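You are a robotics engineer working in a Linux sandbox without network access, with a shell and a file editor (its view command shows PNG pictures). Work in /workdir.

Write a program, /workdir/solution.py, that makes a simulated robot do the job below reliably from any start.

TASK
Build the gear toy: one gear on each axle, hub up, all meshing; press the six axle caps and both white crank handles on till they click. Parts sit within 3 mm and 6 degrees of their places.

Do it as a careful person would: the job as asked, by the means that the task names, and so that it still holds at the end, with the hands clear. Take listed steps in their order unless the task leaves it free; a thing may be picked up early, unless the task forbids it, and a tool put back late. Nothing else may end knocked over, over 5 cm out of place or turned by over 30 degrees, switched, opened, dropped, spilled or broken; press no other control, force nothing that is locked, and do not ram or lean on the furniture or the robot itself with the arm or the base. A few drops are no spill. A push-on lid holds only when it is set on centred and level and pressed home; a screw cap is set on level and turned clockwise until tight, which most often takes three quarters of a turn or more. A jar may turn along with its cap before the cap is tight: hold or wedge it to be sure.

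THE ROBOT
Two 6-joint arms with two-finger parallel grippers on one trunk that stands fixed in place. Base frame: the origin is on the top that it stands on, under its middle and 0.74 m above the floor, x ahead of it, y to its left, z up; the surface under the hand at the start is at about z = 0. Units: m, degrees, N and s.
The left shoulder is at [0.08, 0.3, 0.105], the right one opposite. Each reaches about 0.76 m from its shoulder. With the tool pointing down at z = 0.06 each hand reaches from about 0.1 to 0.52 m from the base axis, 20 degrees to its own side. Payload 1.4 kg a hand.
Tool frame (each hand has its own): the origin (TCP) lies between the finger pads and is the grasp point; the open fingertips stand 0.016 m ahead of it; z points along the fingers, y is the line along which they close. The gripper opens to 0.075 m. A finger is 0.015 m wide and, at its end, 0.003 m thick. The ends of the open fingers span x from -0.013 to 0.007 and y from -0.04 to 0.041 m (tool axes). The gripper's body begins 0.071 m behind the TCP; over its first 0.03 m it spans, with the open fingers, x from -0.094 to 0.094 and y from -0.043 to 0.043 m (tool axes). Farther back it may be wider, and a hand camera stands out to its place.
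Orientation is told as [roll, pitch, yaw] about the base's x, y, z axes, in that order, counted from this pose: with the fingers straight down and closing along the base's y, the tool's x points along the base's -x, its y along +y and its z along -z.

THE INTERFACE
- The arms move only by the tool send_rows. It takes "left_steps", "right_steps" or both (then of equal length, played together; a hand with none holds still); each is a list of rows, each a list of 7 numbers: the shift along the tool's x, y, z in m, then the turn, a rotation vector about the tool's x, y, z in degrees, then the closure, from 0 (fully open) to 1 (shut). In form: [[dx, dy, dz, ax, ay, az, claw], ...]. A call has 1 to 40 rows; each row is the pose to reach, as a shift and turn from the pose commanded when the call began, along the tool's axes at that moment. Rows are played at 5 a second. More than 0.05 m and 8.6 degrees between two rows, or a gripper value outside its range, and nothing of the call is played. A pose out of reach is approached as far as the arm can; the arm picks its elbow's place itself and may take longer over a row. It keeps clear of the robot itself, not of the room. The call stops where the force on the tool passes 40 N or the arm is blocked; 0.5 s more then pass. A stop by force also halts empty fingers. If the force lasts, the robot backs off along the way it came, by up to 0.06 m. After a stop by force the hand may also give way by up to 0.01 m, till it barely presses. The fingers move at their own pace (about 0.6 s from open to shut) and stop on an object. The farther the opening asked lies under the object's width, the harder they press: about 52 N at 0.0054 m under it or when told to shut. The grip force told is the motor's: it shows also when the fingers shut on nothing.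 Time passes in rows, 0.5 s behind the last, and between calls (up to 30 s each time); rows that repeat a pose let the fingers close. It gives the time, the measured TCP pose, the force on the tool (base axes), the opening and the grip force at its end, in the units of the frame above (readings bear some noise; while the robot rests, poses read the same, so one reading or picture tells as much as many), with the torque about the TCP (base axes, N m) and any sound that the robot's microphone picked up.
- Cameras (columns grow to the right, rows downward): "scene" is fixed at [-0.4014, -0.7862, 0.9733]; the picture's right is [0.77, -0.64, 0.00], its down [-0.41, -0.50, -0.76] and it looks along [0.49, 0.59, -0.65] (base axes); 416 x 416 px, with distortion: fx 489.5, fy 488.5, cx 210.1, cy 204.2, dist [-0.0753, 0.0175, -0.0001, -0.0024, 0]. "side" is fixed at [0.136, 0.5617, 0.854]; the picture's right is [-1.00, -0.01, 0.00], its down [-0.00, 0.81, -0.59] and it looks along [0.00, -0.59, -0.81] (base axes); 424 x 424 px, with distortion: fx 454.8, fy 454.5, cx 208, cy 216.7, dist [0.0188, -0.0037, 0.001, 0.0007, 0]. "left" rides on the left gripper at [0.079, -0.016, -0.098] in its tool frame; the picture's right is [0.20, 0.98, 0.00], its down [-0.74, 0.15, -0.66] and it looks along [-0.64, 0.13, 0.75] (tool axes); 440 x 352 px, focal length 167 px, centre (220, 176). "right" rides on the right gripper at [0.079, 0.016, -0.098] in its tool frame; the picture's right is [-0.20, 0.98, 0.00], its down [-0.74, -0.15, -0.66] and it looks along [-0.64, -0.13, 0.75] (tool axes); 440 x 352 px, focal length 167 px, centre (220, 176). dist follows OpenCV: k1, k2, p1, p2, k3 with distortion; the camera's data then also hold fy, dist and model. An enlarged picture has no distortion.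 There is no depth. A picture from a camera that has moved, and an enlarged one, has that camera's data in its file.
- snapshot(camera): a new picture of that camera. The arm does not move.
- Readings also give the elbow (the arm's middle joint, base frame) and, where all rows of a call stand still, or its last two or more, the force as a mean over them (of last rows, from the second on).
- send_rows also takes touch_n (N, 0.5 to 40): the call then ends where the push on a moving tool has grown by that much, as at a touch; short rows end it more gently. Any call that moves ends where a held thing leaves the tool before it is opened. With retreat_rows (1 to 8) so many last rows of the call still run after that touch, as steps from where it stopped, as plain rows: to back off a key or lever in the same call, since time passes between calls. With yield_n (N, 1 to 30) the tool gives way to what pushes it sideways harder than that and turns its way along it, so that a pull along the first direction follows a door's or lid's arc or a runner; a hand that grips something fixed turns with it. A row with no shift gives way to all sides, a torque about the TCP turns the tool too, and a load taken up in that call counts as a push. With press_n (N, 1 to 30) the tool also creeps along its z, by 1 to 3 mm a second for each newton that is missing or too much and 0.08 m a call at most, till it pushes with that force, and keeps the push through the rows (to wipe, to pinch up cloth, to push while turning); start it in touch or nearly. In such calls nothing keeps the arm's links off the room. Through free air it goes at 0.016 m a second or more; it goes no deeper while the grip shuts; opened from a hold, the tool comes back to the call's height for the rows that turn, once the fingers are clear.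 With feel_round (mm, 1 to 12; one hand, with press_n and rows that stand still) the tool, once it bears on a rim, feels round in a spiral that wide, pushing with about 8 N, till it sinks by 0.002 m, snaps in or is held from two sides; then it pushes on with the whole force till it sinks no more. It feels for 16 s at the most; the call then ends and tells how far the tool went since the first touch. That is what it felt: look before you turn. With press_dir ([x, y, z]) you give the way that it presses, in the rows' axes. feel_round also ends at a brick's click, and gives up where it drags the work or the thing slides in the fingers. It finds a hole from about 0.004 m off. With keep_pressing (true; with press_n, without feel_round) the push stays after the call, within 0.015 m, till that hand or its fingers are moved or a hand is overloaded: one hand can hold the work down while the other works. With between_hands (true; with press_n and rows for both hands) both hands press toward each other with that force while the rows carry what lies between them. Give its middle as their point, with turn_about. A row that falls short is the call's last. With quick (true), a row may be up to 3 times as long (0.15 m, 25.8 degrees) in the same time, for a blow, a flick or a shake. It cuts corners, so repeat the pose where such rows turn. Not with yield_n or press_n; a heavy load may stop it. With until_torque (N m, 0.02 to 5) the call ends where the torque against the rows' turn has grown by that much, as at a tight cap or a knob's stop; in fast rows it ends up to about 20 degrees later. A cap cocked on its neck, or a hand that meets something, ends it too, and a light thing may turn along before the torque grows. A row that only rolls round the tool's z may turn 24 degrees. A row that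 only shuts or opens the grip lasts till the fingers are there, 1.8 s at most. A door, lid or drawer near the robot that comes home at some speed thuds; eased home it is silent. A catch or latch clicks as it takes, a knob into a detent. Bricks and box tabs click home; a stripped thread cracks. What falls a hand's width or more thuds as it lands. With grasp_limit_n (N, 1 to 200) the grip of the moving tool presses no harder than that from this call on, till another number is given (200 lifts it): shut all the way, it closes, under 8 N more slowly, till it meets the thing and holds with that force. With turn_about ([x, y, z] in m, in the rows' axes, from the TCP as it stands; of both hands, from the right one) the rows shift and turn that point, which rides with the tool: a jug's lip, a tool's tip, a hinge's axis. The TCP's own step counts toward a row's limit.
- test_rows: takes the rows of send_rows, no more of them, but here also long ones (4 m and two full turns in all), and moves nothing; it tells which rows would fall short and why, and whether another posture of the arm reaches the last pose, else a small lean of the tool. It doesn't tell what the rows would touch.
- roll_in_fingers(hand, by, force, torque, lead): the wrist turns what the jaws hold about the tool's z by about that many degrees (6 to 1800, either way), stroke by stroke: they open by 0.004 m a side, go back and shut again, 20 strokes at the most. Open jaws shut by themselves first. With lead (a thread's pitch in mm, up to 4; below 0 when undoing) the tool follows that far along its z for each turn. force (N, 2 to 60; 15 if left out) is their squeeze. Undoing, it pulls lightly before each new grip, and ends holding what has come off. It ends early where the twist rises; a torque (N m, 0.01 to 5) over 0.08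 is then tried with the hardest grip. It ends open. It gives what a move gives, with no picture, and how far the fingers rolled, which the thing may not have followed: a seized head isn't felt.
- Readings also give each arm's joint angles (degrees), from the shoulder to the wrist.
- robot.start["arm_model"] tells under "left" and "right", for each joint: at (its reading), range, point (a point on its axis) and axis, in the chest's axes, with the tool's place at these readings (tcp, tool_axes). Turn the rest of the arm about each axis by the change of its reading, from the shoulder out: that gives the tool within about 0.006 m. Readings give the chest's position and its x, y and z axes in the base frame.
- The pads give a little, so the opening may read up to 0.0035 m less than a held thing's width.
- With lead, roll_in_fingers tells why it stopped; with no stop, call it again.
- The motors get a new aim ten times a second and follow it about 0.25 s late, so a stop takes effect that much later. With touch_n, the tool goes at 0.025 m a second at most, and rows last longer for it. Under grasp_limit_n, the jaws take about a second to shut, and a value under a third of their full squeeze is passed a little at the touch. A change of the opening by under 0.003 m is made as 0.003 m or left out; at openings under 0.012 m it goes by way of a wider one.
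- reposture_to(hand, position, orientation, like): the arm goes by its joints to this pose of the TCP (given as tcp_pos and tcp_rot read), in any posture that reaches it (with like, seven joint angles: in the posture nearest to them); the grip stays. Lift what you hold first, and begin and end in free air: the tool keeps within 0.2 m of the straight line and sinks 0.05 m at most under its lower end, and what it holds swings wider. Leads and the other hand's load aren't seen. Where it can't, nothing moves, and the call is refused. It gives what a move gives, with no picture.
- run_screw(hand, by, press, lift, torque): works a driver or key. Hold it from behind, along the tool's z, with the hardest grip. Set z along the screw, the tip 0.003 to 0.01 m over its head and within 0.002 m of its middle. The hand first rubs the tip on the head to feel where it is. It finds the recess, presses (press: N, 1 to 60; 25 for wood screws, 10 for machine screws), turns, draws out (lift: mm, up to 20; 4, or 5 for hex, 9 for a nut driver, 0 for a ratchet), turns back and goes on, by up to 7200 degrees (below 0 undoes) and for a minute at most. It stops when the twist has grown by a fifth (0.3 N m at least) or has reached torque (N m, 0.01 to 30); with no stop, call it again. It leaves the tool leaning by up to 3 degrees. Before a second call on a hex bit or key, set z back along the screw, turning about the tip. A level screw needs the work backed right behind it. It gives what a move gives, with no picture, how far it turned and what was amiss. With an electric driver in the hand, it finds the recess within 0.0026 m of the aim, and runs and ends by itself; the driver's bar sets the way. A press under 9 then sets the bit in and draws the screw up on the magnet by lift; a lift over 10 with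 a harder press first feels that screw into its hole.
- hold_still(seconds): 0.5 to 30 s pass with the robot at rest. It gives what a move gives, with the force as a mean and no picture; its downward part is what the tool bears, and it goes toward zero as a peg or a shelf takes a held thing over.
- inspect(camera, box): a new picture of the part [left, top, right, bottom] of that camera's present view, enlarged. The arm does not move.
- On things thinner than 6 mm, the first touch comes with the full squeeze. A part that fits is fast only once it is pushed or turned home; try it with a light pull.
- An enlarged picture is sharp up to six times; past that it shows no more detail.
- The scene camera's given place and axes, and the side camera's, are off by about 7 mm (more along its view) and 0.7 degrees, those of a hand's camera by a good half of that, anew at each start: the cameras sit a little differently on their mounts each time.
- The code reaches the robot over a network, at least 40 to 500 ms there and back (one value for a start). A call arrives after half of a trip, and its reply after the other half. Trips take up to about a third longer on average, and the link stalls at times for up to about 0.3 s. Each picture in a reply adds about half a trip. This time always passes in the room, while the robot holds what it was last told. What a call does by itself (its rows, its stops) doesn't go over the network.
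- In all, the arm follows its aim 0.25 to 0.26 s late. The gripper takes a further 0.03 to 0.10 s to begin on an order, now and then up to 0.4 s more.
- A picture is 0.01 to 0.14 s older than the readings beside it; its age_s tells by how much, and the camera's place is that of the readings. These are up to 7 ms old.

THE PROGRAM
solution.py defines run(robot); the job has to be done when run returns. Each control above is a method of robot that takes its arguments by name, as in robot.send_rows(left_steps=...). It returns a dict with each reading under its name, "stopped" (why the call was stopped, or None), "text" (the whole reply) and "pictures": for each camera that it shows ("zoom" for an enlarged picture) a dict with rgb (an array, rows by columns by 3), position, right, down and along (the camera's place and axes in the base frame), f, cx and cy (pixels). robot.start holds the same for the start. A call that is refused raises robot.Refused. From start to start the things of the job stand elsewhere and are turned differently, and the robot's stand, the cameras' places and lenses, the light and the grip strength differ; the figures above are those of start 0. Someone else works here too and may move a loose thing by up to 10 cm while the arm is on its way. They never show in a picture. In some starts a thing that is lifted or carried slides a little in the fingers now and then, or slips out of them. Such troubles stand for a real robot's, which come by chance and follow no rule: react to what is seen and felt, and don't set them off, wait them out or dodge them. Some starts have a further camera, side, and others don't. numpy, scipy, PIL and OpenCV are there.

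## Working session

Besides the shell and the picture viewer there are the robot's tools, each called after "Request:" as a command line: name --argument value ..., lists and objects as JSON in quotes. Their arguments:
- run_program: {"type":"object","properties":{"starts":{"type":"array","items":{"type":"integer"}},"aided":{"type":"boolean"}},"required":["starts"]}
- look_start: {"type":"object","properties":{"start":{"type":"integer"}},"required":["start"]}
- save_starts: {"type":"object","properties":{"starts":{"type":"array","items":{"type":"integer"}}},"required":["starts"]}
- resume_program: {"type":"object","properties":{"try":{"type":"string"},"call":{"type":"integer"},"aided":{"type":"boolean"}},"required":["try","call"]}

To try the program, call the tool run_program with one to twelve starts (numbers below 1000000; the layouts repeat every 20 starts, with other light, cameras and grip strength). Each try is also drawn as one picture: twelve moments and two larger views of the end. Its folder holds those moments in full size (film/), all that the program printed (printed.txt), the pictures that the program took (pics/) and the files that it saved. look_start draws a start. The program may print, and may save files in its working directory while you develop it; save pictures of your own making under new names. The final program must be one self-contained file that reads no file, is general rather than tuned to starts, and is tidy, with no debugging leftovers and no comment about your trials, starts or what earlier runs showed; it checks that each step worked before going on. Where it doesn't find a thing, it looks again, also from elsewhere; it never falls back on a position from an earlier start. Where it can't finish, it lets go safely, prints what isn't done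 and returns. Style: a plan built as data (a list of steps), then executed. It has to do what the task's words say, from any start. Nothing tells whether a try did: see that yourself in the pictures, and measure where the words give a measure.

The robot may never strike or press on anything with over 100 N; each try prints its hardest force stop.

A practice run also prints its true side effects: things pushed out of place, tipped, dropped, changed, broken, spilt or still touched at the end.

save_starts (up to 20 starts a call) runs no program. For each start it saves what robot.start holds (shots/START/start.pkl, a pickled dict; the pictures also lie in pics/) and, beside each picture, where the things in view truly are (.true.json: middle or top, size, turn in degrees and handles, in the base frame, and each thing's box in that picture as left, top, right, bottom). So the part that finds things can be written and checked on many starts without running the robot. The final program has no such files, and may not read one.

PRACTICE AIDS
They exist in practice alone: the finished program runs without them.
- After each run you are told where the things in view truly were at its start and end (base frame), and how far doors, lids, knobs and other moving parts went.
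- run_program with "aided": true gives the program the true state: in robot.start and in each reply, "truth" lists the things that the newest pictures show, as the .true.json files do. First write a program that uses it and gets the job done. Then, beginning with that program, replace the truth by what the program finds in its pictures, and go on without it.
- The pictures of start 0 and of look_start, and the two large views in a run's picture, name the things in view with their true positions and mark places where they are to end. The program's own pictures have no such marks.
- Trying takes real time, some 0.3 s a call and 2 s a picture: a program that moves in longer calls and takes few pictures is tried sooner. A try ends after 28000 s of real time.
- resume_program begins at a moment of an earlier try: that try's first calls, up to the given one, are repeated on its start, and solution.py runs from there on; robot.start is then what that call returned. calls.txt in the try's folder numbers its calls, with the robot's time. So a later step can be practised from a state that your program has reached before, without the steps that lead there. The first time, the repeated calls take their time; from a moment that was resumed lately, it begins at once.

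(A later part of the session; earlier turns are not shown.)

```bash
cd /workdir; cat src/a_math.py src/b_kin.py src/c_shapes.py src/e_kit.py
```

```text
"""Builds the gear toy: six gears on their axles, then the axle caps, then the crank handles."""
import contextlib
import copy
import functools
import itertools
import re
from dataclasses import dataclass

import cv2
import numpy as np
from scipy.optimize import least_squares
from scipy.spatial import ConvexHull

MM = 1e-3
DEG = np.pi / 180
X, Y, Z = np.eye(3)
HANDS = ("left", "right")
TOOL_DOWN = np.diag([-1.0, 1.0, -1.0])


# ---------------------------------------------------------------- rigid motions

def unit(v):
    v = np.asarray(v, float)
    return v / np.maximum(np.linalg.norm(v, axis=-1, keepdims=True), 1e-12)


def rot(vector):
    return cv2.Rodrigues(np.asarray(vector, float).reshape(3, 1))[0]


def rot_vector(R):
    return cv2.Rodrigues(np.ascontiguousarray(R))[0].ravel()


def rot_between(a, b):
    """The smallest rotation that takes the unit vector a to the unit vector b."""
    axis = np.cross(a, b)
    if np.linalg.norm(axis) < 1e-9:
        return np.eye(3) if a @ b > 0 else rot(np.pi * unit(np.cross(a, X if abs(a[0]) < 0.9 else Y)))
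    return rot(unit(axis) * angle_between(a, b))


def angle_between(a, b):
    return np.arctan2(np.linalg.norm(np.cross(a, b)), np.dot(a, b))


def axis_turns(angles):
    """Poses that are turned about z."""
    return np.array([pose(rot(Z * angle)) for angle in angles])


def pose(R=None, p=(0, 0, 0)):
    T = np.eye(4)
    T[:3, :3] = np.eye(3) if R is None else R
    T[:3, 3] = p
    return T


def inverse(T):
    return pose(T[:3, :3].T, -T[:3, :3].T @ T[:3, 3])


def apply(T, points):
    return np.asarray(points) @ T[:3, :3].T + T[:3, 3]


def shifted(T, shift):
    T = np.array(T)
    T[..., :3, 3] += shift
    return T


def turned(T, R, about):
    """T, turned by R about a point."""
    return pose(R @ T[:3, :3], about + R @ (T[:3, 3] - about))


def nudged(T, step):
    """T, shifted by step[:3] and turned about its own origin by step[3:]."""
    return pose(rot(step[3:]) @ T[:3, :3], T[:3, 3] + step[:3])


def difference(A, B):
    """The step for which nudged(B, step) is A."""
    return np.r_[A[:3, 3] - B[:3, 3], rot_vector(A[:3, :3] @ B[:3, :3].T)]


def wrapped(angle, period=2 * np.pi):
    return (angle + period / 2) % period - period / 2


def heading(v):
    return np.arctan2(v[1], v[0])


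def level(angle):
    return np.stack([np.cos(angle), np.sin(angle), np.zeros_like(angle)], -1)


# ---------------------------------------------------------------- arm kinematics

class Linkage:
    """One arm's geometry. All joint angles are zero with the upper arm upright and the tool down."""

    MOVING = (0, 1, 3, 4, 5, 6)
    ZERO = np.array([0, 0, 90, 90, 90, 0]) * DEG
    AXES = np.array([Z, Y, Y, Y, X, Z])
    STRETCHED = -58 * DEG

    def __init__(self, model, chest):
        def listed(key):
            return np.array([model[key][i] for i in self.MOVING], float)

        points, axes = listed("point") + chest, unit(listed("axis"))
        tcp = np.array(model["tcp"]) + chest
        for i, angle in enumerate(self.ZERO - listed("at") * DEG):
            R = rot(axes[i] * angle)
            points[i + 1:] = points[i] + (points[i + 1:] - points[i]) @ R.T
            axes[i + 1:] = axes[i + 1:] @ R.T
            tcp = points[i] + R @ (tcp - points[i])
        signs = np.sign((axes * self.AXES).sum(1))
        self.limits = np.sort((listed("range") * DEG - self.ZERO[:, None]) * signs[:, None], axis=1)
        self.limits[2, 0] = self.STRETCHED
        wrist = np.array([points[5, 0], points[0, 1], points[4, 2]])
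        points[4] = points[5] = wrist
        self.foot = points[0]
        self.links = np.diff(np.vstack([points, tcp]), axis=0) * [1, 0, 1]

    def frames(self, q):
        """The joints' places and axes, and the tool's pose."""
        R, p, places, axes = np.eye(3), self.foot, [], []
        for angle, axis, link in zip(q, self.AXES, self.links):
            places.append(p)
            axes.append(R @ axis)
            R = R @ rot(axis * angle)
            p = p + R @ link
        return np.array(places), np.array(axes), pose(R @ TOOL_DOWN, p)

    def forward(self, q):
        return self.frames(q)[2]

    def jacobian(self, q, point=None):
        places, axes, T = self.frames(q)
        point = T[:3, 3] if point is None else point
        return np.hstack([np.cross(axes, point - places), axes]).T

    def solve(self, T, straightest=-np.inf):
        """The joint angles for tool poses, whatever their limits; the arm is stretched toward what lies too far."""
        R = T[..., :3, :3] @ TOOL_DOWN
        x, y, z = np.moveaxis(T[..., :3, 3] - R @ self.links[5] - self.foot, -1, 0)
        swing = np.arctan2(y, x)
        c, s = np.cos(swing)[..., None], np.sin(swing)[..., None]
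        ahead, aside = c * R[..., 0, :] + s * R[..., 1, :], c * R[..., 1, :] - s * R[..., 0, :]
        pitch = np.arctan2(ahead[..., 2], R[..., 2, 2])
        lean, roll = -np.arcsin(np.clip(aside[..., 2], -1, 1)), np.arctan2(aside[..., 0], aside[..., 1])
        riser, upper, fore, neck = self.links[:4, 2] + 1j * self.links[:4, 0]
        target = z + 1j * np.hypot(x, y) - riser - np.exp(1j * pitch) * neck
        bend = np.arccos(np.clip((abs(target) ** 2 - abs(upper) ** 2 - abs(fore) ** 2) / abs(2 * upper * fore), -1, 1))
        elbow = np.maximum(bend - np.angle(fore / upper), straightest)
        shoulder = np.angle(target / (upper + fore * np.exp(1j * elbow)))
        return np.stack([swing, shoulder, elbow, pitch - shoulder - elbow, lean, roll], -1)

    def margin(self, q):
        """How far the joints are from their nearest limit."""
        return np.minimum(q - self.limits[:, 0], self.limits[:, 1] - q).min(-1)


# ---------------------------------------------------------------- shapes of the parts

class Shape:
    """The edges that a camera can see of a thing, and the upright cylinders that make it opaque.

    A profile lists (offset, height, crease) in mm from below to above; crease is the weight of
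    an edge that shows by shading alone.
    """

    def __init__(self):
        self.rims = np.zeros((0, 15))
        self.flanks = np.zeros((0, 8))
        self.wires = np.zeros((0, 7))
        self.solids = np.zeros((0, 5))

    def sweep(self, spine, normals, steps, profile, at=(0, 0)):
        """Adds the rims of a profile that is drawn along a level outline."""
        profile = np.array(profile, float)
        along = unit(np.diff(profile[:, :2], axis=0))
        outward = np.c_[normals, np.zeros(len(normals))]
        faces = [outward * rise - Z * run for run, rise in along]
        for k in range(1, len(profile) - 1):
            offset, height, crease = profile[k]
            points = (np.c_[spine + at, np.full(len(spine), height)] + outward * offset) * MM
            convex = along[k - 1, 0] * along[k, 1] - along[k - 1, 1] * along[k, 0] > -1e-6
            extra = np.c_[steps * MM, np.full(len(spine), crease), np.full(len(spine), convex)]
            self.rims = np.vstack([self.rims, np.c_[points, np.cross(Z, outward), faces[k - 1], faces[k], extra]])
        return self

    def lathe(self, profile, at=(0, 0), count=40, mouth=0.0):
        """Adds a body of revolution. Up to the depth of its hole's mouth it hides nothing."""
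        ring = level(np.arange(count) * 2 * np.pi / count)[:, :2]
        for k in range(1, len(profile) - 1):
            steps = np.full(count, 2 * np.pi * profile[k][0] / count)
            self.sweep(0 * ring, ring, steps, profile[k - 1:k + 2], at)
        for (r0, z0, _), (r1, z1, _) in zip(profile, profile[1:]):
            if z1 > z0:
                length = np.hypot(r1 - r0, z1 - z0)
                pieces = int(round(abs(z1 - z0) + 0.3)) or 1
                for share, side in itertools.product((np.arange(pieces) + 0.5) / pieces, (-1, 1)):
                    sizes = np.array([*at, r0 + share * (r1 - r0), z0 + share * (z1 - z0), length / pieces]) * MM
                    self.flanks = np.vstack([self.flanks, [*sizes, (z1 - z0) / length, (r0 - r1) / length, side]])
            if z1 > max(z0, mouth):
                self.solid(min(r0, r1), max(z0, mouth), z1, at)
        return self

    def wire(self, start, end, count):
        """Adds a straight edge that shows from every side."""
        start, run = np.array(start) * MM, np.subtract(end, start) * MM
        for share in (np.arange(count) + 0.5) / count:
            self.wires = np.vstack([self.wires, [*(start + share * run), *unit(run), np.linalg.norm(run) / count]])
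        return self

    def solid(self, radius, bottom, top, at=(0, 0)):
        self.solids = np.vstack([self.solids, np.array([*at, radius, bottom, top]) * MM])
        return self

    def add(self, other, at):
        """Adds another shape, shifted to a point."""
        x, y, z = at
        self.rims = np.vstack([self.rims, other.rims + np.r_[at, np.zeros(12)]])
        self.flanks = np.vstack([self.flanks, other.flanks + [x, y, 0, z, 0, 0, 0, 0]])
        self.solids = np.vstack([self.solids, other.solids + [x, y, 0, z, z]])
        return self

    def contours(self, eye):
        """Points, tangents, lengths and weights of the edges; the weight is 0 where one faces away."""
        points, tangents, below, above = np.split(self.rims[:, :12], 4, axis=1)
        steps, crease, convex = self.rims[:, 12:].T
        sees_below, sees_above = ((eye - points) * below).sum(1) > 0, ((eye - points) * above).sum(1) > 0
        weights = np.where(sees_below & sees_above, crease, (sees_below ^ sees_above) * convex)
        cx, cy, radius, height, lengths, rise, inward, side = self.flanks.T
        dx, dy = eye[0] - cx, eye[1] - cy
        cosine = (radius - inward * (eye[2] - height) / rise) / np.maximum(np.hypot(dx, dy), 1e-9)
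        outward = level(np.arctan2(dy, dx) + side * np.arccos(np.clip(cosine, -1, 1)))
        return (np.vstack([points, np.c_[cx, cy, height] + outward * radius[:, None], self.wires[:, :3]]),
                np.vstack([tangents, Z * rise[:, None] - outward * inward[:, None], self.wires[:, 3:6]]),
                np.r_[steps, lengths, self.wires[:, 6]],
                np.r_[weights, np.abs(cosine) < 0.98, np.ones(len(self.wires))])

    def hides(self, points, eye, grow):
        """Which points (in this shape's frame) lie behind its solids, made larger by grow."""
        cx, cy, radius, bottom, top = (column[None] for column in self.solids.T)
        ray = eye - points
        dx, dy, dz = (ray[:, [i]] for i in range(3))
        px, py, pz = points[:, [0]] - cx, points[:, [1]] - cy, points[:, [2]]
        a, b = np.maximum(dx * dx + dy * dy, 1e-12), px * dx + py * dy
        room = b * b - a * (px * px + py * py - (radius + grow) ** 2)
        half = np.sqrt(np.maximum(room, 0))
        dz = np.where(np.abs(dz) < 1e-9, 1e-9, dz)
        low, high = (bottom + 0.05 * MM - pz) / dz, (top + min(grow, 0) / 4 - pz) / dz
        enter = np.maximum(np.maximum((-b - half) / a, np.minimum(low, high)), 1e-3)
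        leave = np.minimum(np.minimum((-b + half) / a, np.maximum(low, high)), 1)
        return ((room > 0) & (enter < leave)).any(1)


class Hulls:
    """Convex bodies that hide what lies behind them."""

    def __init__(self, bodies):
        self.faces = [ConvexHull(corners).equations for corners in bodies]

    def hides(self, points, eye, grow):
        hidden = np.zeros(len(points), bool)
        for faces in self.faces:
            start, end = points @ faces[:, :3].T + faces[:, 3] - grow, faces[:, :3] @ eye + faces[:, 3] - grow
            crossing = start / np.where(np.abs(start - end) < 1e-9, 1e-9, start - end)
            enter, leave = np.where(start > end, crossing, 0).max(1), np.where(start <= end, crossing, 1).min(1)
            hidden |= np.maximum(enter, 0) < np.minimum(leave, 1)
        return hidden


def closed_outline(corners, step):
    """Evenly spaced points, outward normals and lengths along a counter-clockwise polygon."""
    points, normals, lengths = [], [], []
    for a, b in zip(corners, np.roll(corners, -1, axis=0)):
        pieces = max(1, int(round(np.linalg.norm(b - a) / step)))
        for k in range(pieces):
            points.append(a + (b - a) * (k + 0.5) / pieces)
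            normals.append(unit([b[1] - a[1], a[0] - b[0]]))
            lengths.append(np.linalg.norm(b - a) / pieces)
    return np.array(points), np.array(normals), np.array(lengths)


def rounded_rectangle(length, width, radius):
    corners = []
    for k, signs in enumerate([(1, 1), (-1, 1), (-1, -1), (1, -1)]):
        arc = level((k + np.linspace(0, 1, 9)) * np.pi / 2)[:, :2] * radius
        corners += list(np.array(signs) * [length / 2 - radius, width / 2 - radius] + arc)
    return np.array(corners)


# ---------------------------------------------------------------- the kit and the gripper (sizes in mm)

def slab_shape(size, profile, step):
    return Shape().sweep(*closed_outline(rounded_rectangle(*size), step), profile)


MAT_SIZE = (312, 766, 0.5)
MAT_TOP = 9 * MM
MAT_SHAPE = slab_shape(MAT_SIZE, [(-1, -9, 0), (0, -9, 0.7), (0, 0, 0.7), (-1, 0, 0)], 4)

# The toy's base has its origin in the middle of the board's top.
BOARD_SIZE = (324, 136, 26)
BOARD_LEVEL = 30 * MM
BASE_SHAPE = slab_shape(BOARD_SIZE, [(-9, -20, 0), (-3.9, -19.6, 0), (0, -15.7, 0), (0, -3.9, 0), (-1.2, -1.2, 0),
                                     (-3.9, 0, 0), (-9, 0, 0)], 3)
AXLES = np.array([(117.42, -15.79, 0), (73.67, 5.49, 0), (26.39, -17.62, 0),
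                  (-26.10, 3.60, 0), (-63.19, -12.92, 0), (-109.65, 11.77, 0)]) * MM
WASHER_TOP, AXLE_RADIUS, AXLE_TOP = 1.1, 3.93, 35.9
AXLE_SHAPE = Shape().lathe([(0, 0, 0), (7.9, 0, 1), (7.9, WASHER_TOP, 0), (AXLE_RADIUS, WASHER_TOP, 0), (AXLE_RADIUS, 26.9, 0),
                            (2.97, 29.3, 0), (2.97, 34.25, 0), (1.9, AXLE_TOP, 0.5), (0, AXLE_TOP, 0)], count=24)
BRASS, SHADED_WHITE = Colour(40, 12, 0.56), Colour(0, 180, -1, 0.45)

DISC_TOP, HUB_RADIUS, HUB_TOP = 11.5, 9.5, 25.75
HUB_PROFILE = [(HUB_RADIUS + 1, DISC_TOP, 0), (HUB_RADIUS, DISC_TOP, 0.2), (HUB_RADIUS, HUB_TOP - 0.35, 0),
               (HUB_RADIUS - 0.35, HUB_TOP, 0.7), (4.27, HUB_TOP, 1), (4.27, 20, 0)]
HUB_SHAPE = Shape().lathe(HUB_PROFILE)
PIN_AT, PIN_RADIUS, PIN_TOP = (21.75, 0), 2.67, 21.7
PIN_PROFILE = [(3.7, DISC_TOP, 0), (PIN_RADIUS, DISC_TOP, 1), (PIN_RADIUS, 19.8, 0), (1.86, PIN_TOP, 0.7), (0, PIN_TOP, 0)]
PIN_SHAPE = Shape().lathe(PIN_PROFILE, PIN_AT, 16)
CAP_SEAT, HANDLE_SEAT = 28.1, 12.0


@dataclass(eq=False)
class Kind:
    """A kind of part. Its origin is the middle of its underside, where its hole begins; z is its axis."""
    name: str
    colour: Colour
    shape: Shape
    bodies: list  # cylinders (x, y, radius, bottom, top) that enclose it
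    width: float  # where the fingers take it
    grip: tuple  # the best height for the pads, the lowest for the fingertips, and how far these pass the axis
    travel: float  # from the top of its axle or pin down to its seat
    teeth: int = 0
    crank: bool = False

    def __post_init__(self):
        self.bodies, self.grip = np.array(self.bodies, float) * MM, np.array(self.grip) * MM
        self.width, self.travel = self.width * MM, self.travel * MM
        self.radius, self.height = self.bodies[:, 2].max(), self.bodies[:, 4].max()
        self.size = np.hypot(2 * self.radius, self.height)
        ring = level(np.arange(24) * np.pi / 12)
        self.outline = np.vstack([ring * r + [x, y, z] for x, y, r, *ends in self.bodies for z in ends])

    def middle(self, T):
        return apply(T, Z * self.height / 2)

    def width_in(self, hold):
        """Between the fingers, which stand at its sides or at its ends. A hold is the tool's pose in the part's frame."""
        return self.height if abs(hold[2, 1]) > 0.7 else self.width

    def fills(self, gap, hold):
        """Whether shut fingers stand so far apart when they hold it."""
        return -4 * MM < gap - self.width_in(hold) < 2.5 * MM


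def gear_kind(name, teeth, colour, crank=False):
    pitch = 2 * teeth
    root, tip = pitch - 5.1, pitch + 3.25
    flank = [(root, 2.25), (pitch - 1.2, 2.42), (pitch + 1.1, 2.1), (tip, 0.83)]
    tooth = np.array([(r, -w, 0) for r, w in flank] + [(r, w, 0) for r, w in flank[::-1]])
    turns = [rot(Z * 2 * np.pi * k / teeth) for k in range(teeth)]
    corners = np.vstack([tooth @ R.T for R in turns])[:, :2]
    shape = Shape().sweep(*closed_outline(corners, 2.4), [(-1, 0, 0), (0, 0, 0), (0, DISC_TOP, 0.6), (-1, DISC_TOP, 0)])
    shape.solid(root, 0, DISC_TOP).lathe([(4.27, 6, 0), (4.27, 0, 1), (5, 0, 0)]).lathe(HUB_PROFILE)
    for R, (inward, width) in itertools.product(turns, [(3.7, 2.1), (1.1, 2.1), (-1.3, 1.5)]):
        shape.solid(width, 0, DISC_TOP, R[:2, 0] * (pitch - inward))
    bodies = [(0, 0, tip, 0, DISC_TOP), (0, 0, HUB_RADIUS, DISC_TOP, HUB_TOP)]
    if crank:
        shape.lathe(PIN_PROFILE, PIN_AT, 16)
        bodies.append((*PIN_AT, PIN_RADIUS, DISC_TOP, PIN_TOP))
    return Kind(name, colour, shape, bodies, 2 * HUB_RADIUS, (18, DISC_TOP + 1.5, 5), AXLE_TOP - WASHER_TOP, teeth, crank)


GEARS = [gear_kind("red gear", 18, Colour(3, 11, 0.4), True), gear_kind("green gear", 16, Colour(125, 35, 0.25), True),
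         gear_kind("purple gear", 14, Colour(273, 30, 0.22)), gear_kind("blue gear", 12, Colour(217, 25, 0.3)),
         gear_kind("orange gear", 10, Colour(22, 11, 0.55)), gear_kind("yellow gear", 8, Colour(45, 11, 0.55))]
CAP = Kind("axle cap", Colour(36, 18, 0.19, 0.62),
           Shape().lathe([(3.3, 6, 0), (3.3, 0.6, 2), (3.9, 0, 0.2), (9.3, 0, 0.3), (9.58, 0.3, 0.6), (9.58, 8.2, 0.5),
                          (8.0, 12.2, 0.5), (4, 14, 0), (0, 14.2, 0)], count=48, mouth=0.65),
           [(0, 0, 9.6, 0, 8.2), (0, 0, 7.5, 8.2, 13.5)], 19.2, (4.1, 0.3, 5), AXLE_TOP - CAP_SEAT)
HANDLE = Kind("crank handle", Colour(0, 180, -1, 0.24),
              Shape().lathe([(2.8, 6, 0), (2.8, 0.8, 0.8), (3.85, 0, 0.4), (5.8, 0, 0.7), (6.2, 0.44, 0), (6.29, 10, 0.3),
                             (7.22, 39.45, 0), (4.02, 43.8, 0.5), (0, 43.8, 0)], count=32),
              [(0, 0, 6.3, 0, 16), (0, 0, 7.0, 16, 43)], 14.0, (32, 20, 6.5), PIN_TOP - HANDLE_SEAT)


def gear_train():
    """The order of the gears along the axles in which each pair's pitch circles best match their spacing."""
    spacings = np.linalg.norm(np.diff(AXLES, axis=0), axis=1) / MM
    return min(itertools.permutations(GEARS),
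               key=lambda train: sum(abs(2 * (a.teeth + b.teeth) - s) for a, b, s in zip(train, train[1:], spacings)))


TRAIN = gear_train()

# One finger in the tool's axes, y counted outward from its pad: rings of corners from the tip to the root.
FINGER_RINGS = np.array([[(5.22, 0, 14.23), (5.22, 2.83, 14.23), (-7.1, 2.83, 13.96), (-7.1, 0, 13.96)],
                         [(5.58, 0, -13.13), (5.58, 7.55, -13.13), (-26.8, 7.55, -13.13), (-26.8, 0, -13.13)],
                         [(5.75, 0, -50.37), (5.75, 23.04, -50.37), (-54, 23.04, -50.37), (-54, 0, -50.37)],
                         [(6, 0, -72), (6, 23.5, -72), (-70, 23.5, -72), (-70, 0, -72)]])
FINGERTIP = np.array([-1, 0, 14.2]) * MM
FINGERTIP_HALF_WIDTH = 6.2 * MM
GRIPPER_BODY = np.array(list(itertools.product((-94, 12), (-52, 52), (-62, -150)))) * MM
OPEN = 75 * MM


def finger_rings(gap):
    """Both fingers' rings at this opening, in m."""
    return np.array([(FINGER_RINGS * MM + Y * gap / 2) * [1, side, 1] for side in (-1, 1)])


def finger_pieces(gap):
    return [rings[k:k + 2].reshape(-1, 3) for rings in finger_rings(gap) for k in range(3)]


def fingers_shape(gap, eye):
    """The fingers' edges that stand out against the background from this eye."""
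    shape = Shape()
    for tip, middle, root, _ in finger_rings(gap) / MM:
        shape.wire(tip[0], tip[1], 3).wire(tip[1], middle[1], 16).wire(middle[1], root[1], 16)
        if (tip[0, 1] - eye[1] / MM) * np.sign(tip[1, 1]) > 8:
            shape.wire(tip[0], tip[3], 8).wire(tip[3], (middle[3] + root[3]) / 2, 24)
    return shape


def gripper_points(gap):
    """Points all over the gripper and its camera, in the tool's axes."""
    points = []
    for rings, (k, rows) in itertools.product(finger_rings(gap), enumerate((9, 6, 2))):
        for a, b, c, d in np.linspace(rings[k], rings[k + 1], rows, endpoint=False):
            points += [np.linspace(a, d, 5 + k), np.linspace(b, c, 5 + k)]
    plate = itertools.product(np.linspace(-94, 6, 8), np.linspace(-50, 50, 8), (-71, -90))
    camera = itertools.product((65, 79, 93), (-30, -15, 0, 15, 30), (-84, -112))
    motor = [30 * ring + [-44, 0, z] for ring in level(np.arange(8) * np.pi / 4) for z in (-120, -155, -190)]
    stalk = np.linspace((0, 0, -110), (65, 0, -110), 5)
    return np.vstack(points + [np.array([*plate, *camera, *motor, *stalk]) * MM])
```

```bash
cd /workdir; cat src/d_vision.py src/f_arm.py
```

```text
# ---------------------------------------------------------------- fitting shapes to pictures

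OPPONENT_COLOURS = np.array([[1 / 3, 1 / 3, 1 / 3], [0.7, -0.7, 0.0], [0.4, 0.4, -0.8]], np.float32)
DIRECTIONS = 8


@dataclass
class Colour:
    hue: float
    tolerance: float
    palest: float
    richest: float = 2.0

    def share_in(self, hsv):
        hue, saturation, value = np.moveaxis(hsv, -1, 0)
        inside = np.minimum(saturation - self.palest, self.richest - saturation)
        return (np.abs(wrapped(hue - self.hue, 360)) <= self.tolerance) * np.clip(inside / 0.08 + 0.5, 0, 1) * (value > 0.06)


class View:
    """A picture, and the place of its camera."""

    def __init__(self, picture, camera):
        self.rgb = np.asarray(picture["rgb"])
        self.f = float(picture["f"])
        self.centre = np.array([picture["cx"], picture["cy"]], float) - 0.5
        self.camera = camera
        self.size = np.array(self.rgb.shape[1::-1])
        self.covered = np.zeros(self.rgb.shape[:2], np.uint8)
        self.tones = cv2.GaussianBlur(self.rgb.astype(np.float32) @ OPPONENT_COLOURS.T, (0, 0), 0.7)
        self.grain = 1.5 * float(np.median(np.linalg.norm(self.tones[::3, 2:] - self.tones[::3, :-2], axis=2))) / 2

    @property
    def eye(self):
        return self.camera[:3, 3]

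    def project(self, points):
        local = apply(inverse(self.camera), points)
        depth = np.maximum(local[..., 2], 1e-3)
        return self.centre + self.f * local[..., :2] / depth[..., None], depth

    def rays(self, pixels):
        flat = (np.asarray(pixels, float) - self.centre) / self.f
        return unit(np.concatenate([flat, np.ones_like(flat[..., :1])], -1) @ self.camera[:3, :3].T)

    def on_plane(self, pixels, height):
        rays = self.rays(pixels)
        return self.eye + rays * ((height - self.eye[2]) / np.minimum(rays[..., 2], -1e-3))[..., None]

    def cover(self, hulls):
        """Marks the picture as hidden behind these convex bodies."""
        mask = np.zeros_like(self.covered)
        for corners in hulls:
            pixels = np.round(np.clip(self.project(corners)[0], -9000, 9000)).astype(np.int32)
            cv2.fillConvexPoly(mask, cv2.convexHull(pixels), 1)
        self.covered |= cv2.dilate(mask, np.ones((7, 7), np.uint8))

    def uncovered(self):
        view = copy.copy(self)
        view.covered = np.zeros_like(self.covered)
        return view

    def shows(self, pixels, margin=2):
        inside = ((pixels >= margin) & (pixels <= self.size - 1 - margin)).all(-1)
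        column, row = np.moveaxis(np.clip(np.round(pixels), 0, self.size - 1).astype(int), -1, 0)
        return inside & (self.covered[row, column] == 0)

    def sample(self, pixels):
        grid = pixels.reshape(-1, pixels.shape[-2], 2).astype(np.float32)
        values = cv2.remap(self.tones, grid, None, cv2.INTER_LINEAR, borderMode=cv2.BORDER_REPLICATE)
        return values.reshape(*pixels.shape[:-1], 3)

    def shows_colour(self, points, colour):
        """The share of these points at which the picture has the colour."""
        pixels = self.project(points)[0]
        column, row = np.round(pixels[self.shows(pixels)]).astype(int).T
        if not len(row):
            return 0.0
        rgb = cv2.blur(self.rgb, (3, 3))[None, row, column].astype(np.float32) / 255
        return colour.share_in(cv2.cvtColor(rgb, cv2.COLOR_RGB2HSV)).mean()

    def busyness(self, points):
        """The share of the patch around these points in which the brightness changes steeply, as in lettering."""
        pixels, depth = self.project(points)
        patch = cv2.fillConvexPoly(np.zeros_like(self.covered), cv2.convexHull(np.int32(pixels.round())), 1) > self.covered
        pixels_per_mm = self.f / depth.mean() * MM
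        brightness = np.log(cv2.GaussianBlur(self.tones[..., 0], (0, 0), 0.3 * pixels_per_mm) + 10)
        return (np.hypot(*np.gradient(brightness))[patch] * pixels_per_mm > 0.25).sum() / max(patch.sum(), 1)

    def edges_across(self, pixels, normals, reach, keep=3):
        """The clearest edges on the line through each pixel: their offsets, and their clearness from 0 to 1."""
        stride = max(1.0, reach / 12)
        offsets = np.arange(-np.ceil(reach / stride) - 2, np.ceil(reach / stride) + 3) * stride
        line = pixels[:, None] + normals[:, None] * offsets[:, None]
        aside = 1.3 * normals[:, None, ::-1] * [1, -1]
        left, right = self.sample(line - aside), self.sample(line + aside)
        tones = (left + right + self.sample(line)) / 3
        change = np.linalg.norm(tones[:, 2:] - tones[:, :-2], axis=2) / 2
        lengthwise = np.linalg.norm(left - right, axis=2)[:, 2:-2] / 2.6 * stride
        before, peak, after = change[:, :-2], change[:, 1:-1], change[:, 2:]
        floor = 1.3 * self.grain + 0.012 * tones[:, 2:-2, 0] + lengthwise
        clear = peak ** 2 / (peak ** 2 + floor ** 2) * ((peak > before) & (peak >= after))
        fine = 0.5 * (before - after) / np.minimum(before - 2 * peak + after, -1e-6)
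        best = np.argsort(-clear * peak, axis=1)[:, :keep]
        found = np.take_along_axis(offsets[2:-2] + np.clip(fine, -0.5, 0.5) * stride, best, 1)
        peak = np.take_along_axis(peak, best, 1)
        return found, np.take_along_axis(clear, best, 1) * (peak / np.maximum(peak[:, :1], 1e-6)).clip(0, 1) ** 0.5


def edge_clearness(tones, grain):
    """For each of a few directions, how clearly an edge runs across it near each pixel, from 0 to 1."""
    dx, dy = cv2.Sobel(tones, -1, 1, 0) / 8, cv2.Sobel(tones, -1, 0, 1) / 8
    maps = []
    for c, s, _ in level(np.arange(DIRECTIONS) * np.pi / DIRECTIONS).astype(np.float32):
        across, lengthwise = np.linalg.norm(c * dx + s * dy, axis=2), np.linalg.norm(c * dy - s * dx, axis=2)
        floor = grain + 0.015 * tones[..., 0] + 1.5 * lengthwise
        clear = across ** 2 / (across ** 2 + floor ** 2 + 1e-6) * (across > 0.75 * cv2.dilate(across, None))
        maps.append(cv2.GaussianBlur(cv2.dilate(clear, None), (0, 0), 0.8))
    return np.float32(maps)


class EdgeMap:
    """A square cut from a view at a given number of m to the pixel, for trying shapes at every place in it."""

    UNKNOWN = np.float32(0.4)

    def __init__(self, view, point, reach, resolution):
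        middle, depth = view.project(point)
        scale = min(depth / view.f / resolution, 1.5)
        half = int(reach * view.f / depth * scale) + 2
        warp, size = np.c_[np.eye(2) * scale, half - middle * scale], (2 * half + 1, 2 * half + 1)
        rgb = cv2.GaussianBlur(view.rgb, (0, 0), max(0.45 / scale - 0.3, 0.01))
        cx, cy = warp @ [*view.centre, 1] + 0.5
        rgb = cv2.warpAffine(rgb, warp, size, borderMode=cv2.BORDER_REPLICATE)
        self.view = View(dict(rgb=rgb, f=view.f * scale, cx=cx, cy=cy), view.camera)
        self.view.covered = cv2.warpAffine(view.covered, warp, size, flags=cv2.INTER_NEAREST, borderValue=1)
        self.maps = np.where(self.view.covered, self.UNKNOWN, edge_clearness(self.view.tones, view.grain * min(scale, 1)))

    def best_shift(self, shape, T, error, others=()):
        """How well the shape matches at its best place within the error, and the shift there in pixels."""
        seen = trace(shape, T, self.view, others)
        reach = int(error * self.view.f / self.view.project(T[:3, 3])[1]) + 1
        padded = np.pad(self.maps, ((0, 0), (reach, reach), (reach, reach)), constant_values=self.UNKNOWN)
        windows = np.lib.stride_tricks.sliding_window_view(padded, (2 * reach + 1, 2 * reach + 1), (1, 2))
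        direction = np.round(np.arctan2(*seen.normals.T[::-1]) * DIRECTIONS / np.pi).astype(int) % DIRECTIONS
        column, row = np.round(seen.pixels).astype(int).T
        scores = np.tensordot(seen.weights.astype(np.float32), windows[direction, row, column] - 0.45, 1)
        return float(scores.max()), np.array(np.unravel_index(scores.argmax(), scores.shape))[::-1] - reach


@dataclass
class Trace:
    """The visible edges of a shape in one view."""
    index: np.ndarray
    points: np.ndarray
    pixels: np.ndarray
    normals: np.ndarray
    weights: np.ndarray


def trace(shape, T, view, others=()):
    eye = apply(inverse(T), view.eye)
    points, tangents, lengths, weights = shape.contours(eye)
    index = np.flatnonzero(weights > 0)
    pixels, depth = view.project(apply(T, points[index]))
    index = index[view.shows(pixels) & (depth > 0.02)]
    index = index[~shape.hides(points[index], eye, -0.2 * MM)]
    for other, place in others:
        into = inverse(place)
        index = index[~other.hides(apply(into @ T, points[index]), apply(into, view.eye), 0.4 * MM)]
    pixels = view.project(apply(T, points[index]))[0]
    along = view.project(apply(T, points[index] + tangents[index] * lengths[index, None]))[0] - pixels
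    spacing = np.linalg.norm(along, axis=1)
    return Trace(index, points[index], pixels, unit(along)[:, ::-1] * [1, -1], weights[index] * np.minimum(spacing / 3, 1))


@dataclass
class Fit:
    """A pose found in pictures.

    support is the number of edge samples that agree, share their part of all, and weakest that
    part in the direction where it is least.
    """
    pose: np.ndarray
    support: float = 0.0
    share: float = 0.0
    weakest: float = 0.0

    @property
    def position(self):
        return self.pose[:3, 3]

    @property
    def axis(self):
        return self.pose[:3, 2]


def spread(shift, turn, axes=np.eye(3)):
    """The information of a guess that is off by about so many mm and degrees, along and about the axes."""
    weights = 1 / np.r_[np.broadcast_to(shift, 3) * MM, np.broadcast_to(turn, 3) * DEG] ** 2
    both = np.kron(np.eye(2), axes)
    return both * weights @ both.T


def fit(shape, guess, views, doubt, reaches=(12, 6, 3), others=(), anchor=None):
    """Moves a shape until its edges lie on those of the pictures, held by doubt toward the anchor."""
    T, anchor = guess, guess if anchor is None else anchor
    for reach in reaches:
        matches = []
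        for view in views:
            seen = trace(shape, T, view, others)
            if len(seen.index):
                matches.append((view, seen, *view.edges_across(seen.pixels, seen.normals, reach)))
        if not matches:
            return Fit(T)
        for slack in reach * np.array([0.8, 0.55, 0.4, 0.3]):
            information, pull, agreeing, shown = np.zeros((6, 6)), np.zeros(6), np.zeros((2, 2)), 1e-6 * np.eye(2)
            for view, seen, offsets, clear in matches:
                world = apply(T, seen.points)
                pixels, depth = view.project(world)
                misses = offsets - ((pixels - seen.pixels) * seen.normals).sum(1)[:, None]
                trust = clear * np.exp(-0.5 * (misses / slack) ** 2)
                pick = np.arange(len(world)), trust.argmax(1)
                weights = trust[pick] * seen.weights
                lens = np.c_[view.f * seen.normals, -((pixels - view.centre) * seen.normals).sum(1)]
                gradient = lens @ view.camera[:3, :3].T / depth[:, None]
                J = np.c_[gradient, np.cross(world - T[:3, 3], gradient)]
                information += J.T @ (J * weights[:, None]) / slack ** 2
                pull += J.T @ (weights * misses[pick]) / slack ** 2
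                agreeing += seen.normals.T * weights @ seen.normals
                shown += seen.normals.T * seen.weights @ seen.normals
            T = nudged(T, np.linalg.solve(information + doubt, pull + doubt @ difference(anchor, T)))
    support = np.trace(agreeing)
    return Fit(T, support, support / np.trace(shown), np.linalg.eigvals(np.linalg.solve(shown, agreeing)).real.min())


def merit(found):
    """Edges that agree count for a fit, edges that the picture lacks against it."""
    return found.support * (1 - 0.4 / max(found.share, 0.01))


def shaken(shape, found, views, doubt, shift, good, others=()):
    """Frees a fit from the wrong edges, by starting it anew from all around, till its share is good."""
    for _ in range(3):
        if not 0.25 < found.share < good:
            break
        guesses = [shifted(found.pose, shift * unit(way)) for way in itertools.product((-1, 0, 1), repeat=3) if np.abs(way).sum() % 2]
        best = max((fit(shape, guess, views, doubt, (7, 5, 3), others) for guess in guesses), key=merit)
        if merit(best) < merit(found) + 1:
            break
        found = best
    return found


class Plan:
    """A view redrawn as seen from above, as if all it shows lay at one height."""

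    STEP = 1.2 * MM

    def __init__(self, view, height, low, high):
        x, y = np.meshgrid(*(np.arange(a, b, self.STEP) for a, b in zip(low, high)), indexing="ij")
        self.points = np.stack([x, y, np.full_like(x, height)], -1)
        pixels, depth = view.project(self.points)
        steepness = (view.eye[2] - height) / np.linalg.norm(view.eye - self.points, axis=2)
        self.shown = view.shows(pixels) & (depth > 0.03) & (steepness > 0.35)
        smooth = cv2.GaussianBlur(view.rgb.astype(np.float32) / 255, (0, 0), 0.8)
        self.rgb = cv2.remap(smooth, pixels.astype(np.float32), None, cv2.INTER_LINEAR, borderMode=cv2.BORDER_REPLICATE)
        self.grain = view.grain
        self.hsv = cv2.cvtColor(self.rgb, cv2.COLOR_RGB2HSV)

    def mean(self, values, inner, outer):
        """The mean over a ring around each point; what is not shown counts half as nought."""
        reach = int(outer / self.STEP) + 1
        radius = np.hypot(*np.mgrid[-reach:reach + 1, -reach:reach + 1]) * self.STEP
        ring = ((radius >= inner) & (radius <= outer)).astype(np.float32)
        total, shown = (cv2.filter2D(np.float32(v), -1, ring / ring.sum()) for v in (values * self.shown, self.shown))
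        return total / (0.5 + 0.5 * shown)

    def roundness(self, radius):
        """How much of a circle around each point runs along edges."""
        maps = edge_clearness(255 * self.rgb @ OPPONENT_COLOURS.T, 0.7 * self.grain) * self.shown
        shifts = np.round(level(np.arange(2 * DIRECTIONS) * np.pi / DIRECTIONS) * radius / self.STEP).astype(int)
        return np.mean([np.roll(maps[k % DIRECTIONS], (dy, dx), (0, 1)) for k, (dx, dy, _) in enumerate(shifts)], axis=0)

    def peaks(self, score, least, apart, count):
        """The places of the highest scores."""
        score, found = score * self.shown, []
        while len(found) < count and score.max() > least:
            found.append(self.points[np.unravel_index(score.argmax(), score.shape)])
            score = score * (np.linalg.norm(self.points - found[-1], axis=2) > apart)
        return found


# ---------------------------------------------------------------- one arm

class Trouble(Exception):
    """A step did not go as planned."""


def camera_pose(picture):
    u, _, vt = np.linalg.svd(np.array([picture["right"], picture["down"], picture["along"]], float).T)
    return pose(u @ vt, picture["position"])


class Arm:
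    """An arm with its camera. Poses are those of the tool as it truly stands, by the calibration.

    The joints are springs with friction: a joint's command has to lead its goal by its slack, the
    way it moves, and by more where it is to press.
    """

    ROW_SHIFT, ROW_TURN = 0.045, 8 * DEG
    STIFFNESS = np.array([80, 80, 80, 10, 10, 10])
    SLACK = np.array([0.22, 0.55, 0.45, 0.3, 0.35, 0.42]) * DEG
    RUN_UP = np.array([0.8, 2.4, 1.8, 1.6, 1.2, 1.5]) * DEG
    # How far the joints' zeros, the foot's pose and the tool's pose may differ from the readings.
    ERROR_SPREAD = np.r_[np.array([0.5, 0.7, 0.7, 2.5, 2, 2.5]) * DEG, np.array([10, 6, 3]) * MM,
                         np.array([0.7, 0.7, 0.5]) * DEG, np.full(3, 0.7 * MM), np.full(3, 0.5 * DEG)]

    def __init__(self, robot, name):
        self.robot, self.name = robot, name
        self.linkage = Linkage(robot.start["arm_model"][name], np.array(robot.start["chest position"]))
        self.side = np.sign(self.linkage.foot[1])
        self.set_errors(np.zeros(18))
        self.claw, self.clicks = 0.0, 0
        self.load = None  # the part in the fingers, with its pose in the tool's frame
        self.shunned = []  # tool poses that did not work, each with what it costs to try it again
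        self.misreadings = [np.zeros(6)]  # how the tool's pose by the camera's place differs from its reading
        self.take_reading(robot.start)
        self.goal, self.command, self.bias, self.adrift = self.q, self.q, np.zeros(6), True
        self.way = None  # the way each joint came to rest, while the arm stands settled
        picture = robot.start["pictures"][name]
        self.mount = self.listed_mount = inverse(self.linkage.forward(self.q)) @ camera_pose(picture)
        self.lens = View(picture, self.mount)

    # -- where the tool is

    def set_errors(self, errors):
        self.zeros = errors[:6]
        self.stand = shifted(turned(np.eye(4), rot(errors[9:12]), self.linkage.foot), errors[6:9])
        self.flange = nudged(np.eye(4), errors[12:])

    def place(self, q):
        return self.stand @ self.linkage.forward(q + self.zeros) @ self.flange

    def joints(self, T):
        return self.linkage.solve(inverse(self.stand) @ T @ inverse(self.flange), Linkage.STRETCHED) - self.zeros

    @property
    def tool(self):
        return self.place(self.q)

    def take_reading(self, reply):
        roll, pitch, yaw = np.array(reply[f"{self.name}_tcp_rot"]) * DEG
        R = rot(Z * yaw) @ rot(Y * pitch) @ rot(X * roll) @ TOOL_DOWN
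        self.reading = pose(R, reply[f"{self.name}_tcp_pos"])
        self.q = self.linkage.solve(self.reading @ nudged(np.eye(4), np.median(self.misreadings, axis=0)))
        self.gap = reply[f"{self.name}_finger_gap"]
        self.clicks += any(word in str(reply.get("heard")) for word in ("snap", "click"))
        self.reply = reply  #dev

    def aimed(self, point, tilt, spin=0.0, at=(0, 0, 0)):
        """The pose that has the tool's point `at` on the point, the fingers tilted away from the shoulder."""
        R = rot(Z * (heading(point - self.linkage.foot) + spin)) @ rot(-Y * tilt) @ TOOL_DOWN
        return pose(R, point - R @ np.array(at, float))

    def least_tilted(self, point, tilts, at):
        """Of the poses that aimed gives for these tilts, the first that is well within reach."""
        poses = [self.aimed(point, tilt * DEG, 0, at) for tilt in tilts]
        return next((T for T in poses if self.linkage.margin(self.joints(T)) > 7 * DEG), poses[-1])

    def around_shoulder(self, inward, radius, height):
        """The point so many degrees toward the other arm from straight ahead of this one."""
        return self.linkage.foot * [1, 1, 0] + radius * level(-self.side * inward * DEG) + Z * height

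    # -- pictures

    def look(self, at=None, zoom=1.0):
        """A picture, enlarged around a point."""
        size = self.lens.size
        self.lens.camera = self.tool @ self.mount
        middle = size / 2 if at is None else self.lens.project(at)[0] + 0.5
        half = size / 2 / zoom
        middle = np.clip(middle, half, size - half)
        box = [float(v) for v in (*(middle - half), *(middle + half))]
        picture = self.robot.inspect(camera=self.name, box=box)["pictures"]["zoom"]
        T = camera_pose(picture) @ inverse(self.listed_mount)
        self.misreadings.append(difference(inverse(self.reading) @ T, np.eye(4)))
        self.q = self.linkage.solve(T)
        view = View(picture, self.tool @ self.mount)
        carried = np.split(self.load.outline, len(self.load.kind.bodies)) if self.load else []
        view.cover([apply(self.tool, piece) for piece in finger_pieces(self.gap) + [GRIPPER_BODY] + carried])
        return view

    def look_closely(self, point, radius):
        """A picture that is just filled by a ball around the point."""
        self.lens.camera = self.tool @ self.mount
        pixels = self.lens.project(point + radius * np.vstack([np.eye(3), -np.eye(3)]) @ self.lens.camera[:3, :3].T)[0]
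        return self.look(point, float(np.clip((self.lens.size / np.ptp(pixels, axis=0)).min(), 1, 6)))

    def find_mount(self):
        """Measures how the camera sits on the gripper, from the fingers in its pictures."""
        views = [self.look().uncovered(), self.look(self.tool[:3, 3], 2.5).uncovered()]
        for view in views:
            view.camera = self.listed_mount
        shape, doubt = fingers_shape(self.gap, self.listed_mount[:3, 3]), spread(3, 0.4)
        guesses = [pose(p=shift * 4 * MM) for shift in np.vstack([0 * X, np.eye(3), -np.eye(3)])]
        fits = [fit(shape, guess, views[:1], doubt, (14, 10, 7, 4), anchor=np.eye(4)) for guess in guesses]
        best = fit(shape, max(fits, key=lambda f: f.support).pose, views, doubt, (6, 4, 3, 2), anchor=np.eye(4))
        self.mount = inverse(best.pose) @ self.listed_mount
        return best.share > 0.5

    # -- moves

    def rows(self, commands):
        origin, turn, rows = inverse(self.linkage.forward(self.command)), np.zeros(3), []
        for q in commands:
            T = origin @ self.linkage.forward(q)
            short = rot_vector(T[:3, :3])
            turn = short if np.linalg.norm(short - turn) < np.pi else short - 2 * np.pi * unit(short)
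            rows.append([*map(float, (*T[:3, 3], *turn / DEG)), self.claw])
        return {f"{self.name}_steps": rows}

    def shortfalls(self, commands, last=()):
        """Of 40 rows that lead through these commands and then the last ones, those that the robot would not reach."""
        picks = np.linspace(0, len(commands) - 1, 40 - len(last)).round().astype(int)
        reply = self.robot.test_rows(**self.rows([*(commands[k] for k in picks), *last]))
        note("  test", reply["text"][:300].replace("\n", " | "), level=2) if "fall short" in reply["text"] else 0  #dev
        rows = re.search(r"fall short: rows? ([\d, ]+)", reply["text"])
        return [int(row) for row in re.findall(r"\d+", rows[1])] if rows else []

    def can_work_at(self, T, rise):
        """Whether the robot keeps clear of itself when the tool comes down to this pose from so much higher."""
        hover = shifted(T, Z * rise)
        last = [self.joints(hover) - self.way_down(hover) * self.RUN_UP, self.joints(hover), self.joints(shifted(T, -Z * 6 * MM))]
        return max(self.shortfalls(self.through(last[0]), last), default=0) <= 40 - len(last)

    def play(self, commands):
        """Commands these joint angles, one a row."""
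        self.way = None
        for first in range(0, len(commands), 40):
            reply = self.robot.send_rows(**self.rows(commands[first:first + 40]))
            self.take_reading(reply)
            if reply["stopped"] or "out of reach" in reply["text"]:
                self.goal, self.command, self.adrift = self.q, self.q, True
                note("STOP", reply["stopped"], reply["text"][-250:].replace("\n", "|") if not reply["stopped"] else "")  #dev
                raise Trouble(f"the {self.name} arm was stopped")
            self.command = commands[:first + 40][-1]

    def through(self, *stations, pace=1.0):
        """Commands that lead through these joint angles, within the limits of a row."""
        commands = [self.command]
        for station in stations:
            count, excess = 0, 2
            while excess > 1:
                count = max(count + 1, int(count * excess))
                path = np.linspace(commands[-1], station, count + 1)
                poses = [self.linkage.forward(q) for q in path]
                steps = np.array([difference(a, b) for a, b in zip(poses[1:], poses)]).reshape(-1, 2, 3)
                excess = (np.linalg.norm(steps, axis=2) / [self.ROW_SHIFT, self.ROW_TURN]).max() / pace
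            commands += list(path[1:])
        return commands[1:]

    def move(self, *goals, pace=1.0):
        """Goes roughly through these joint angles."""
        stations = [goal + self.bias for goal in goals]
        self.play(self.through(*stations, stations[-1], pace=pace))
        self.goal = goals[-1]

    def anchor(self):
        """Tells the robot the commanded pose outright, where it is not known exactly. Needs free air."""
        if self.adrift:
            T = self.linkage.forward(self.goal)
            R = T[:3, :3] @ TOOL_DOWN
            angles = np.array([np.arctan2(R[2, 1], R[2, 2]), -np.arcsin(R[2, 0]), heading(R[:, 0])]) / DEG
            self.take_reading(self.robot.reposture_to(hand=self.name, position=T[:3, 3].tolist(), orientation=angles.tolist()))
            self.command, self.bias, self.adrift = self.goal, np.zeros(6), False

    def learn_bias(self):
        """Corrects the coming commands by how far the settled tool is off its goal."""
        scale = 1 / np.repeat([0.3 * MM, 0.15 * DEG], 3)
        J = self.linkage.jacobian(self.goal) * scale[:, None]
        miss = difference(self.linkage.forward(self.goal), self.linkage.forward(self.q)) * scale
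        self.bias = np.clip(self.bias + np.linalg.solve(J.T @ J + np.eye(6) / (0.6 * DEG) ** 2, J.T @ miss), -2 * DEG, 2 * DEG)

    def way_down(self, T):
        """Which way each joint turns to lower the tool from this pose."""
        return np.where(self.joints(shifted(T, -Z * 5 * MM)) - self.joints(T) < -0.02 * DEG, -1, 1)

    def settle(self, T):
        """Brings the tool to the pose. Each joint runs up the way it turns to go on down, so it arrives alike each time."""
        goal = self.joints(T)
        for _ in range(3):
            way = self.way_down(T)
            if self.way is not None and np.abs(goal - self.goal).max() < 5 * DEG:
                way = self.way
                self.learn_bias()
            end = goal + self.bias + way * self.SLACK
            self.play(self.through(*[end - way * self.RUN_UP * share for share in (1, 1, 0.5, 0.2, 0.05, 0, 0)], pace=0.5))
            self.goal, self.way = goal, way
            miss = apply(self.tool, FINGERTIP) - apply(T, FINGERTIP)
            note("  settle", miss / MM, difference(self.tool, T)[3:] / DEG, level=2)  #dev
            if np.linalg.norm(miss * [1, 1, 0.5]) < 1.2 * MM:
                break

    def glide(self, T, step=2 * MM):
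        """Moves the tool along a straight line, by so much a row."""
        start, lead = self.place(self.goal), self.command - self.goal
        run, goal = difference(T, start), self.joints(T)
        count = int(np.ceil(max(np.linalg.norm(run[:3]) / step, np.linalg.norm(run[3:]) * 0.06 / step, 1)))
        moving = np.abs(goal - self.goal) > 0.08 * DEG
        lead = np.where(moving & ((lead - self.bias) * (goal - self.goal) < 0), self.bias + np.sign(goal - self.goal) * self.SLACK, lead)
        commands = [self.joints(nudged(start, run * k / count)) + lead for k in range(1, count + 1)]
        self.play(self.through(*commands, commands[-1]))
        self.goal = goal

    def above(self, T, point=FINGERTIP):
        """How much higher a point of the tool is than it would be at this pose."""
        return (apply(self.tool, point) - apply(T, point))[2]

    def rise(self, height):
        self.glide(shifted(self.place(self.goal), Z * height), 3 * MM)

    def relax(self):
        """Makes the place where the tool is its goal, so that it no longer presses."""
        self.goal = self.q
        self.play(self.through(self.goal + self.bias, self.goal + self.bias, pace=0.25))

    def push(self, force, point):
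        """Presses with this force at a point of the tool, without turning the tool."""
        J = self.linkage.jacobian(self.goal, apply(self.linkage.forward(self.goal), point))[:3]
        give = J.T @ force / self.STIFFNESS
        end = self.goal + self.bias + give + np.clip(give, -self.SLACK, self.SLACK)
        self.play(self.through(end, end, pace=0.2))

    def set_gap(self, *gaps):
        """Moves the fingers through these openings and waits for them."""
        claws = [float(np.clip(1 - gap / OPEN, 0, 1)) for gap in gaps]
        rows = [[0.0] * 6 + [claw] for claw in claws + claws[-1:]]
        self.claw = claws[-1]
        self.take_reading(self.robot.send_rows(**{f"{self.name}_steps": rows}))
```

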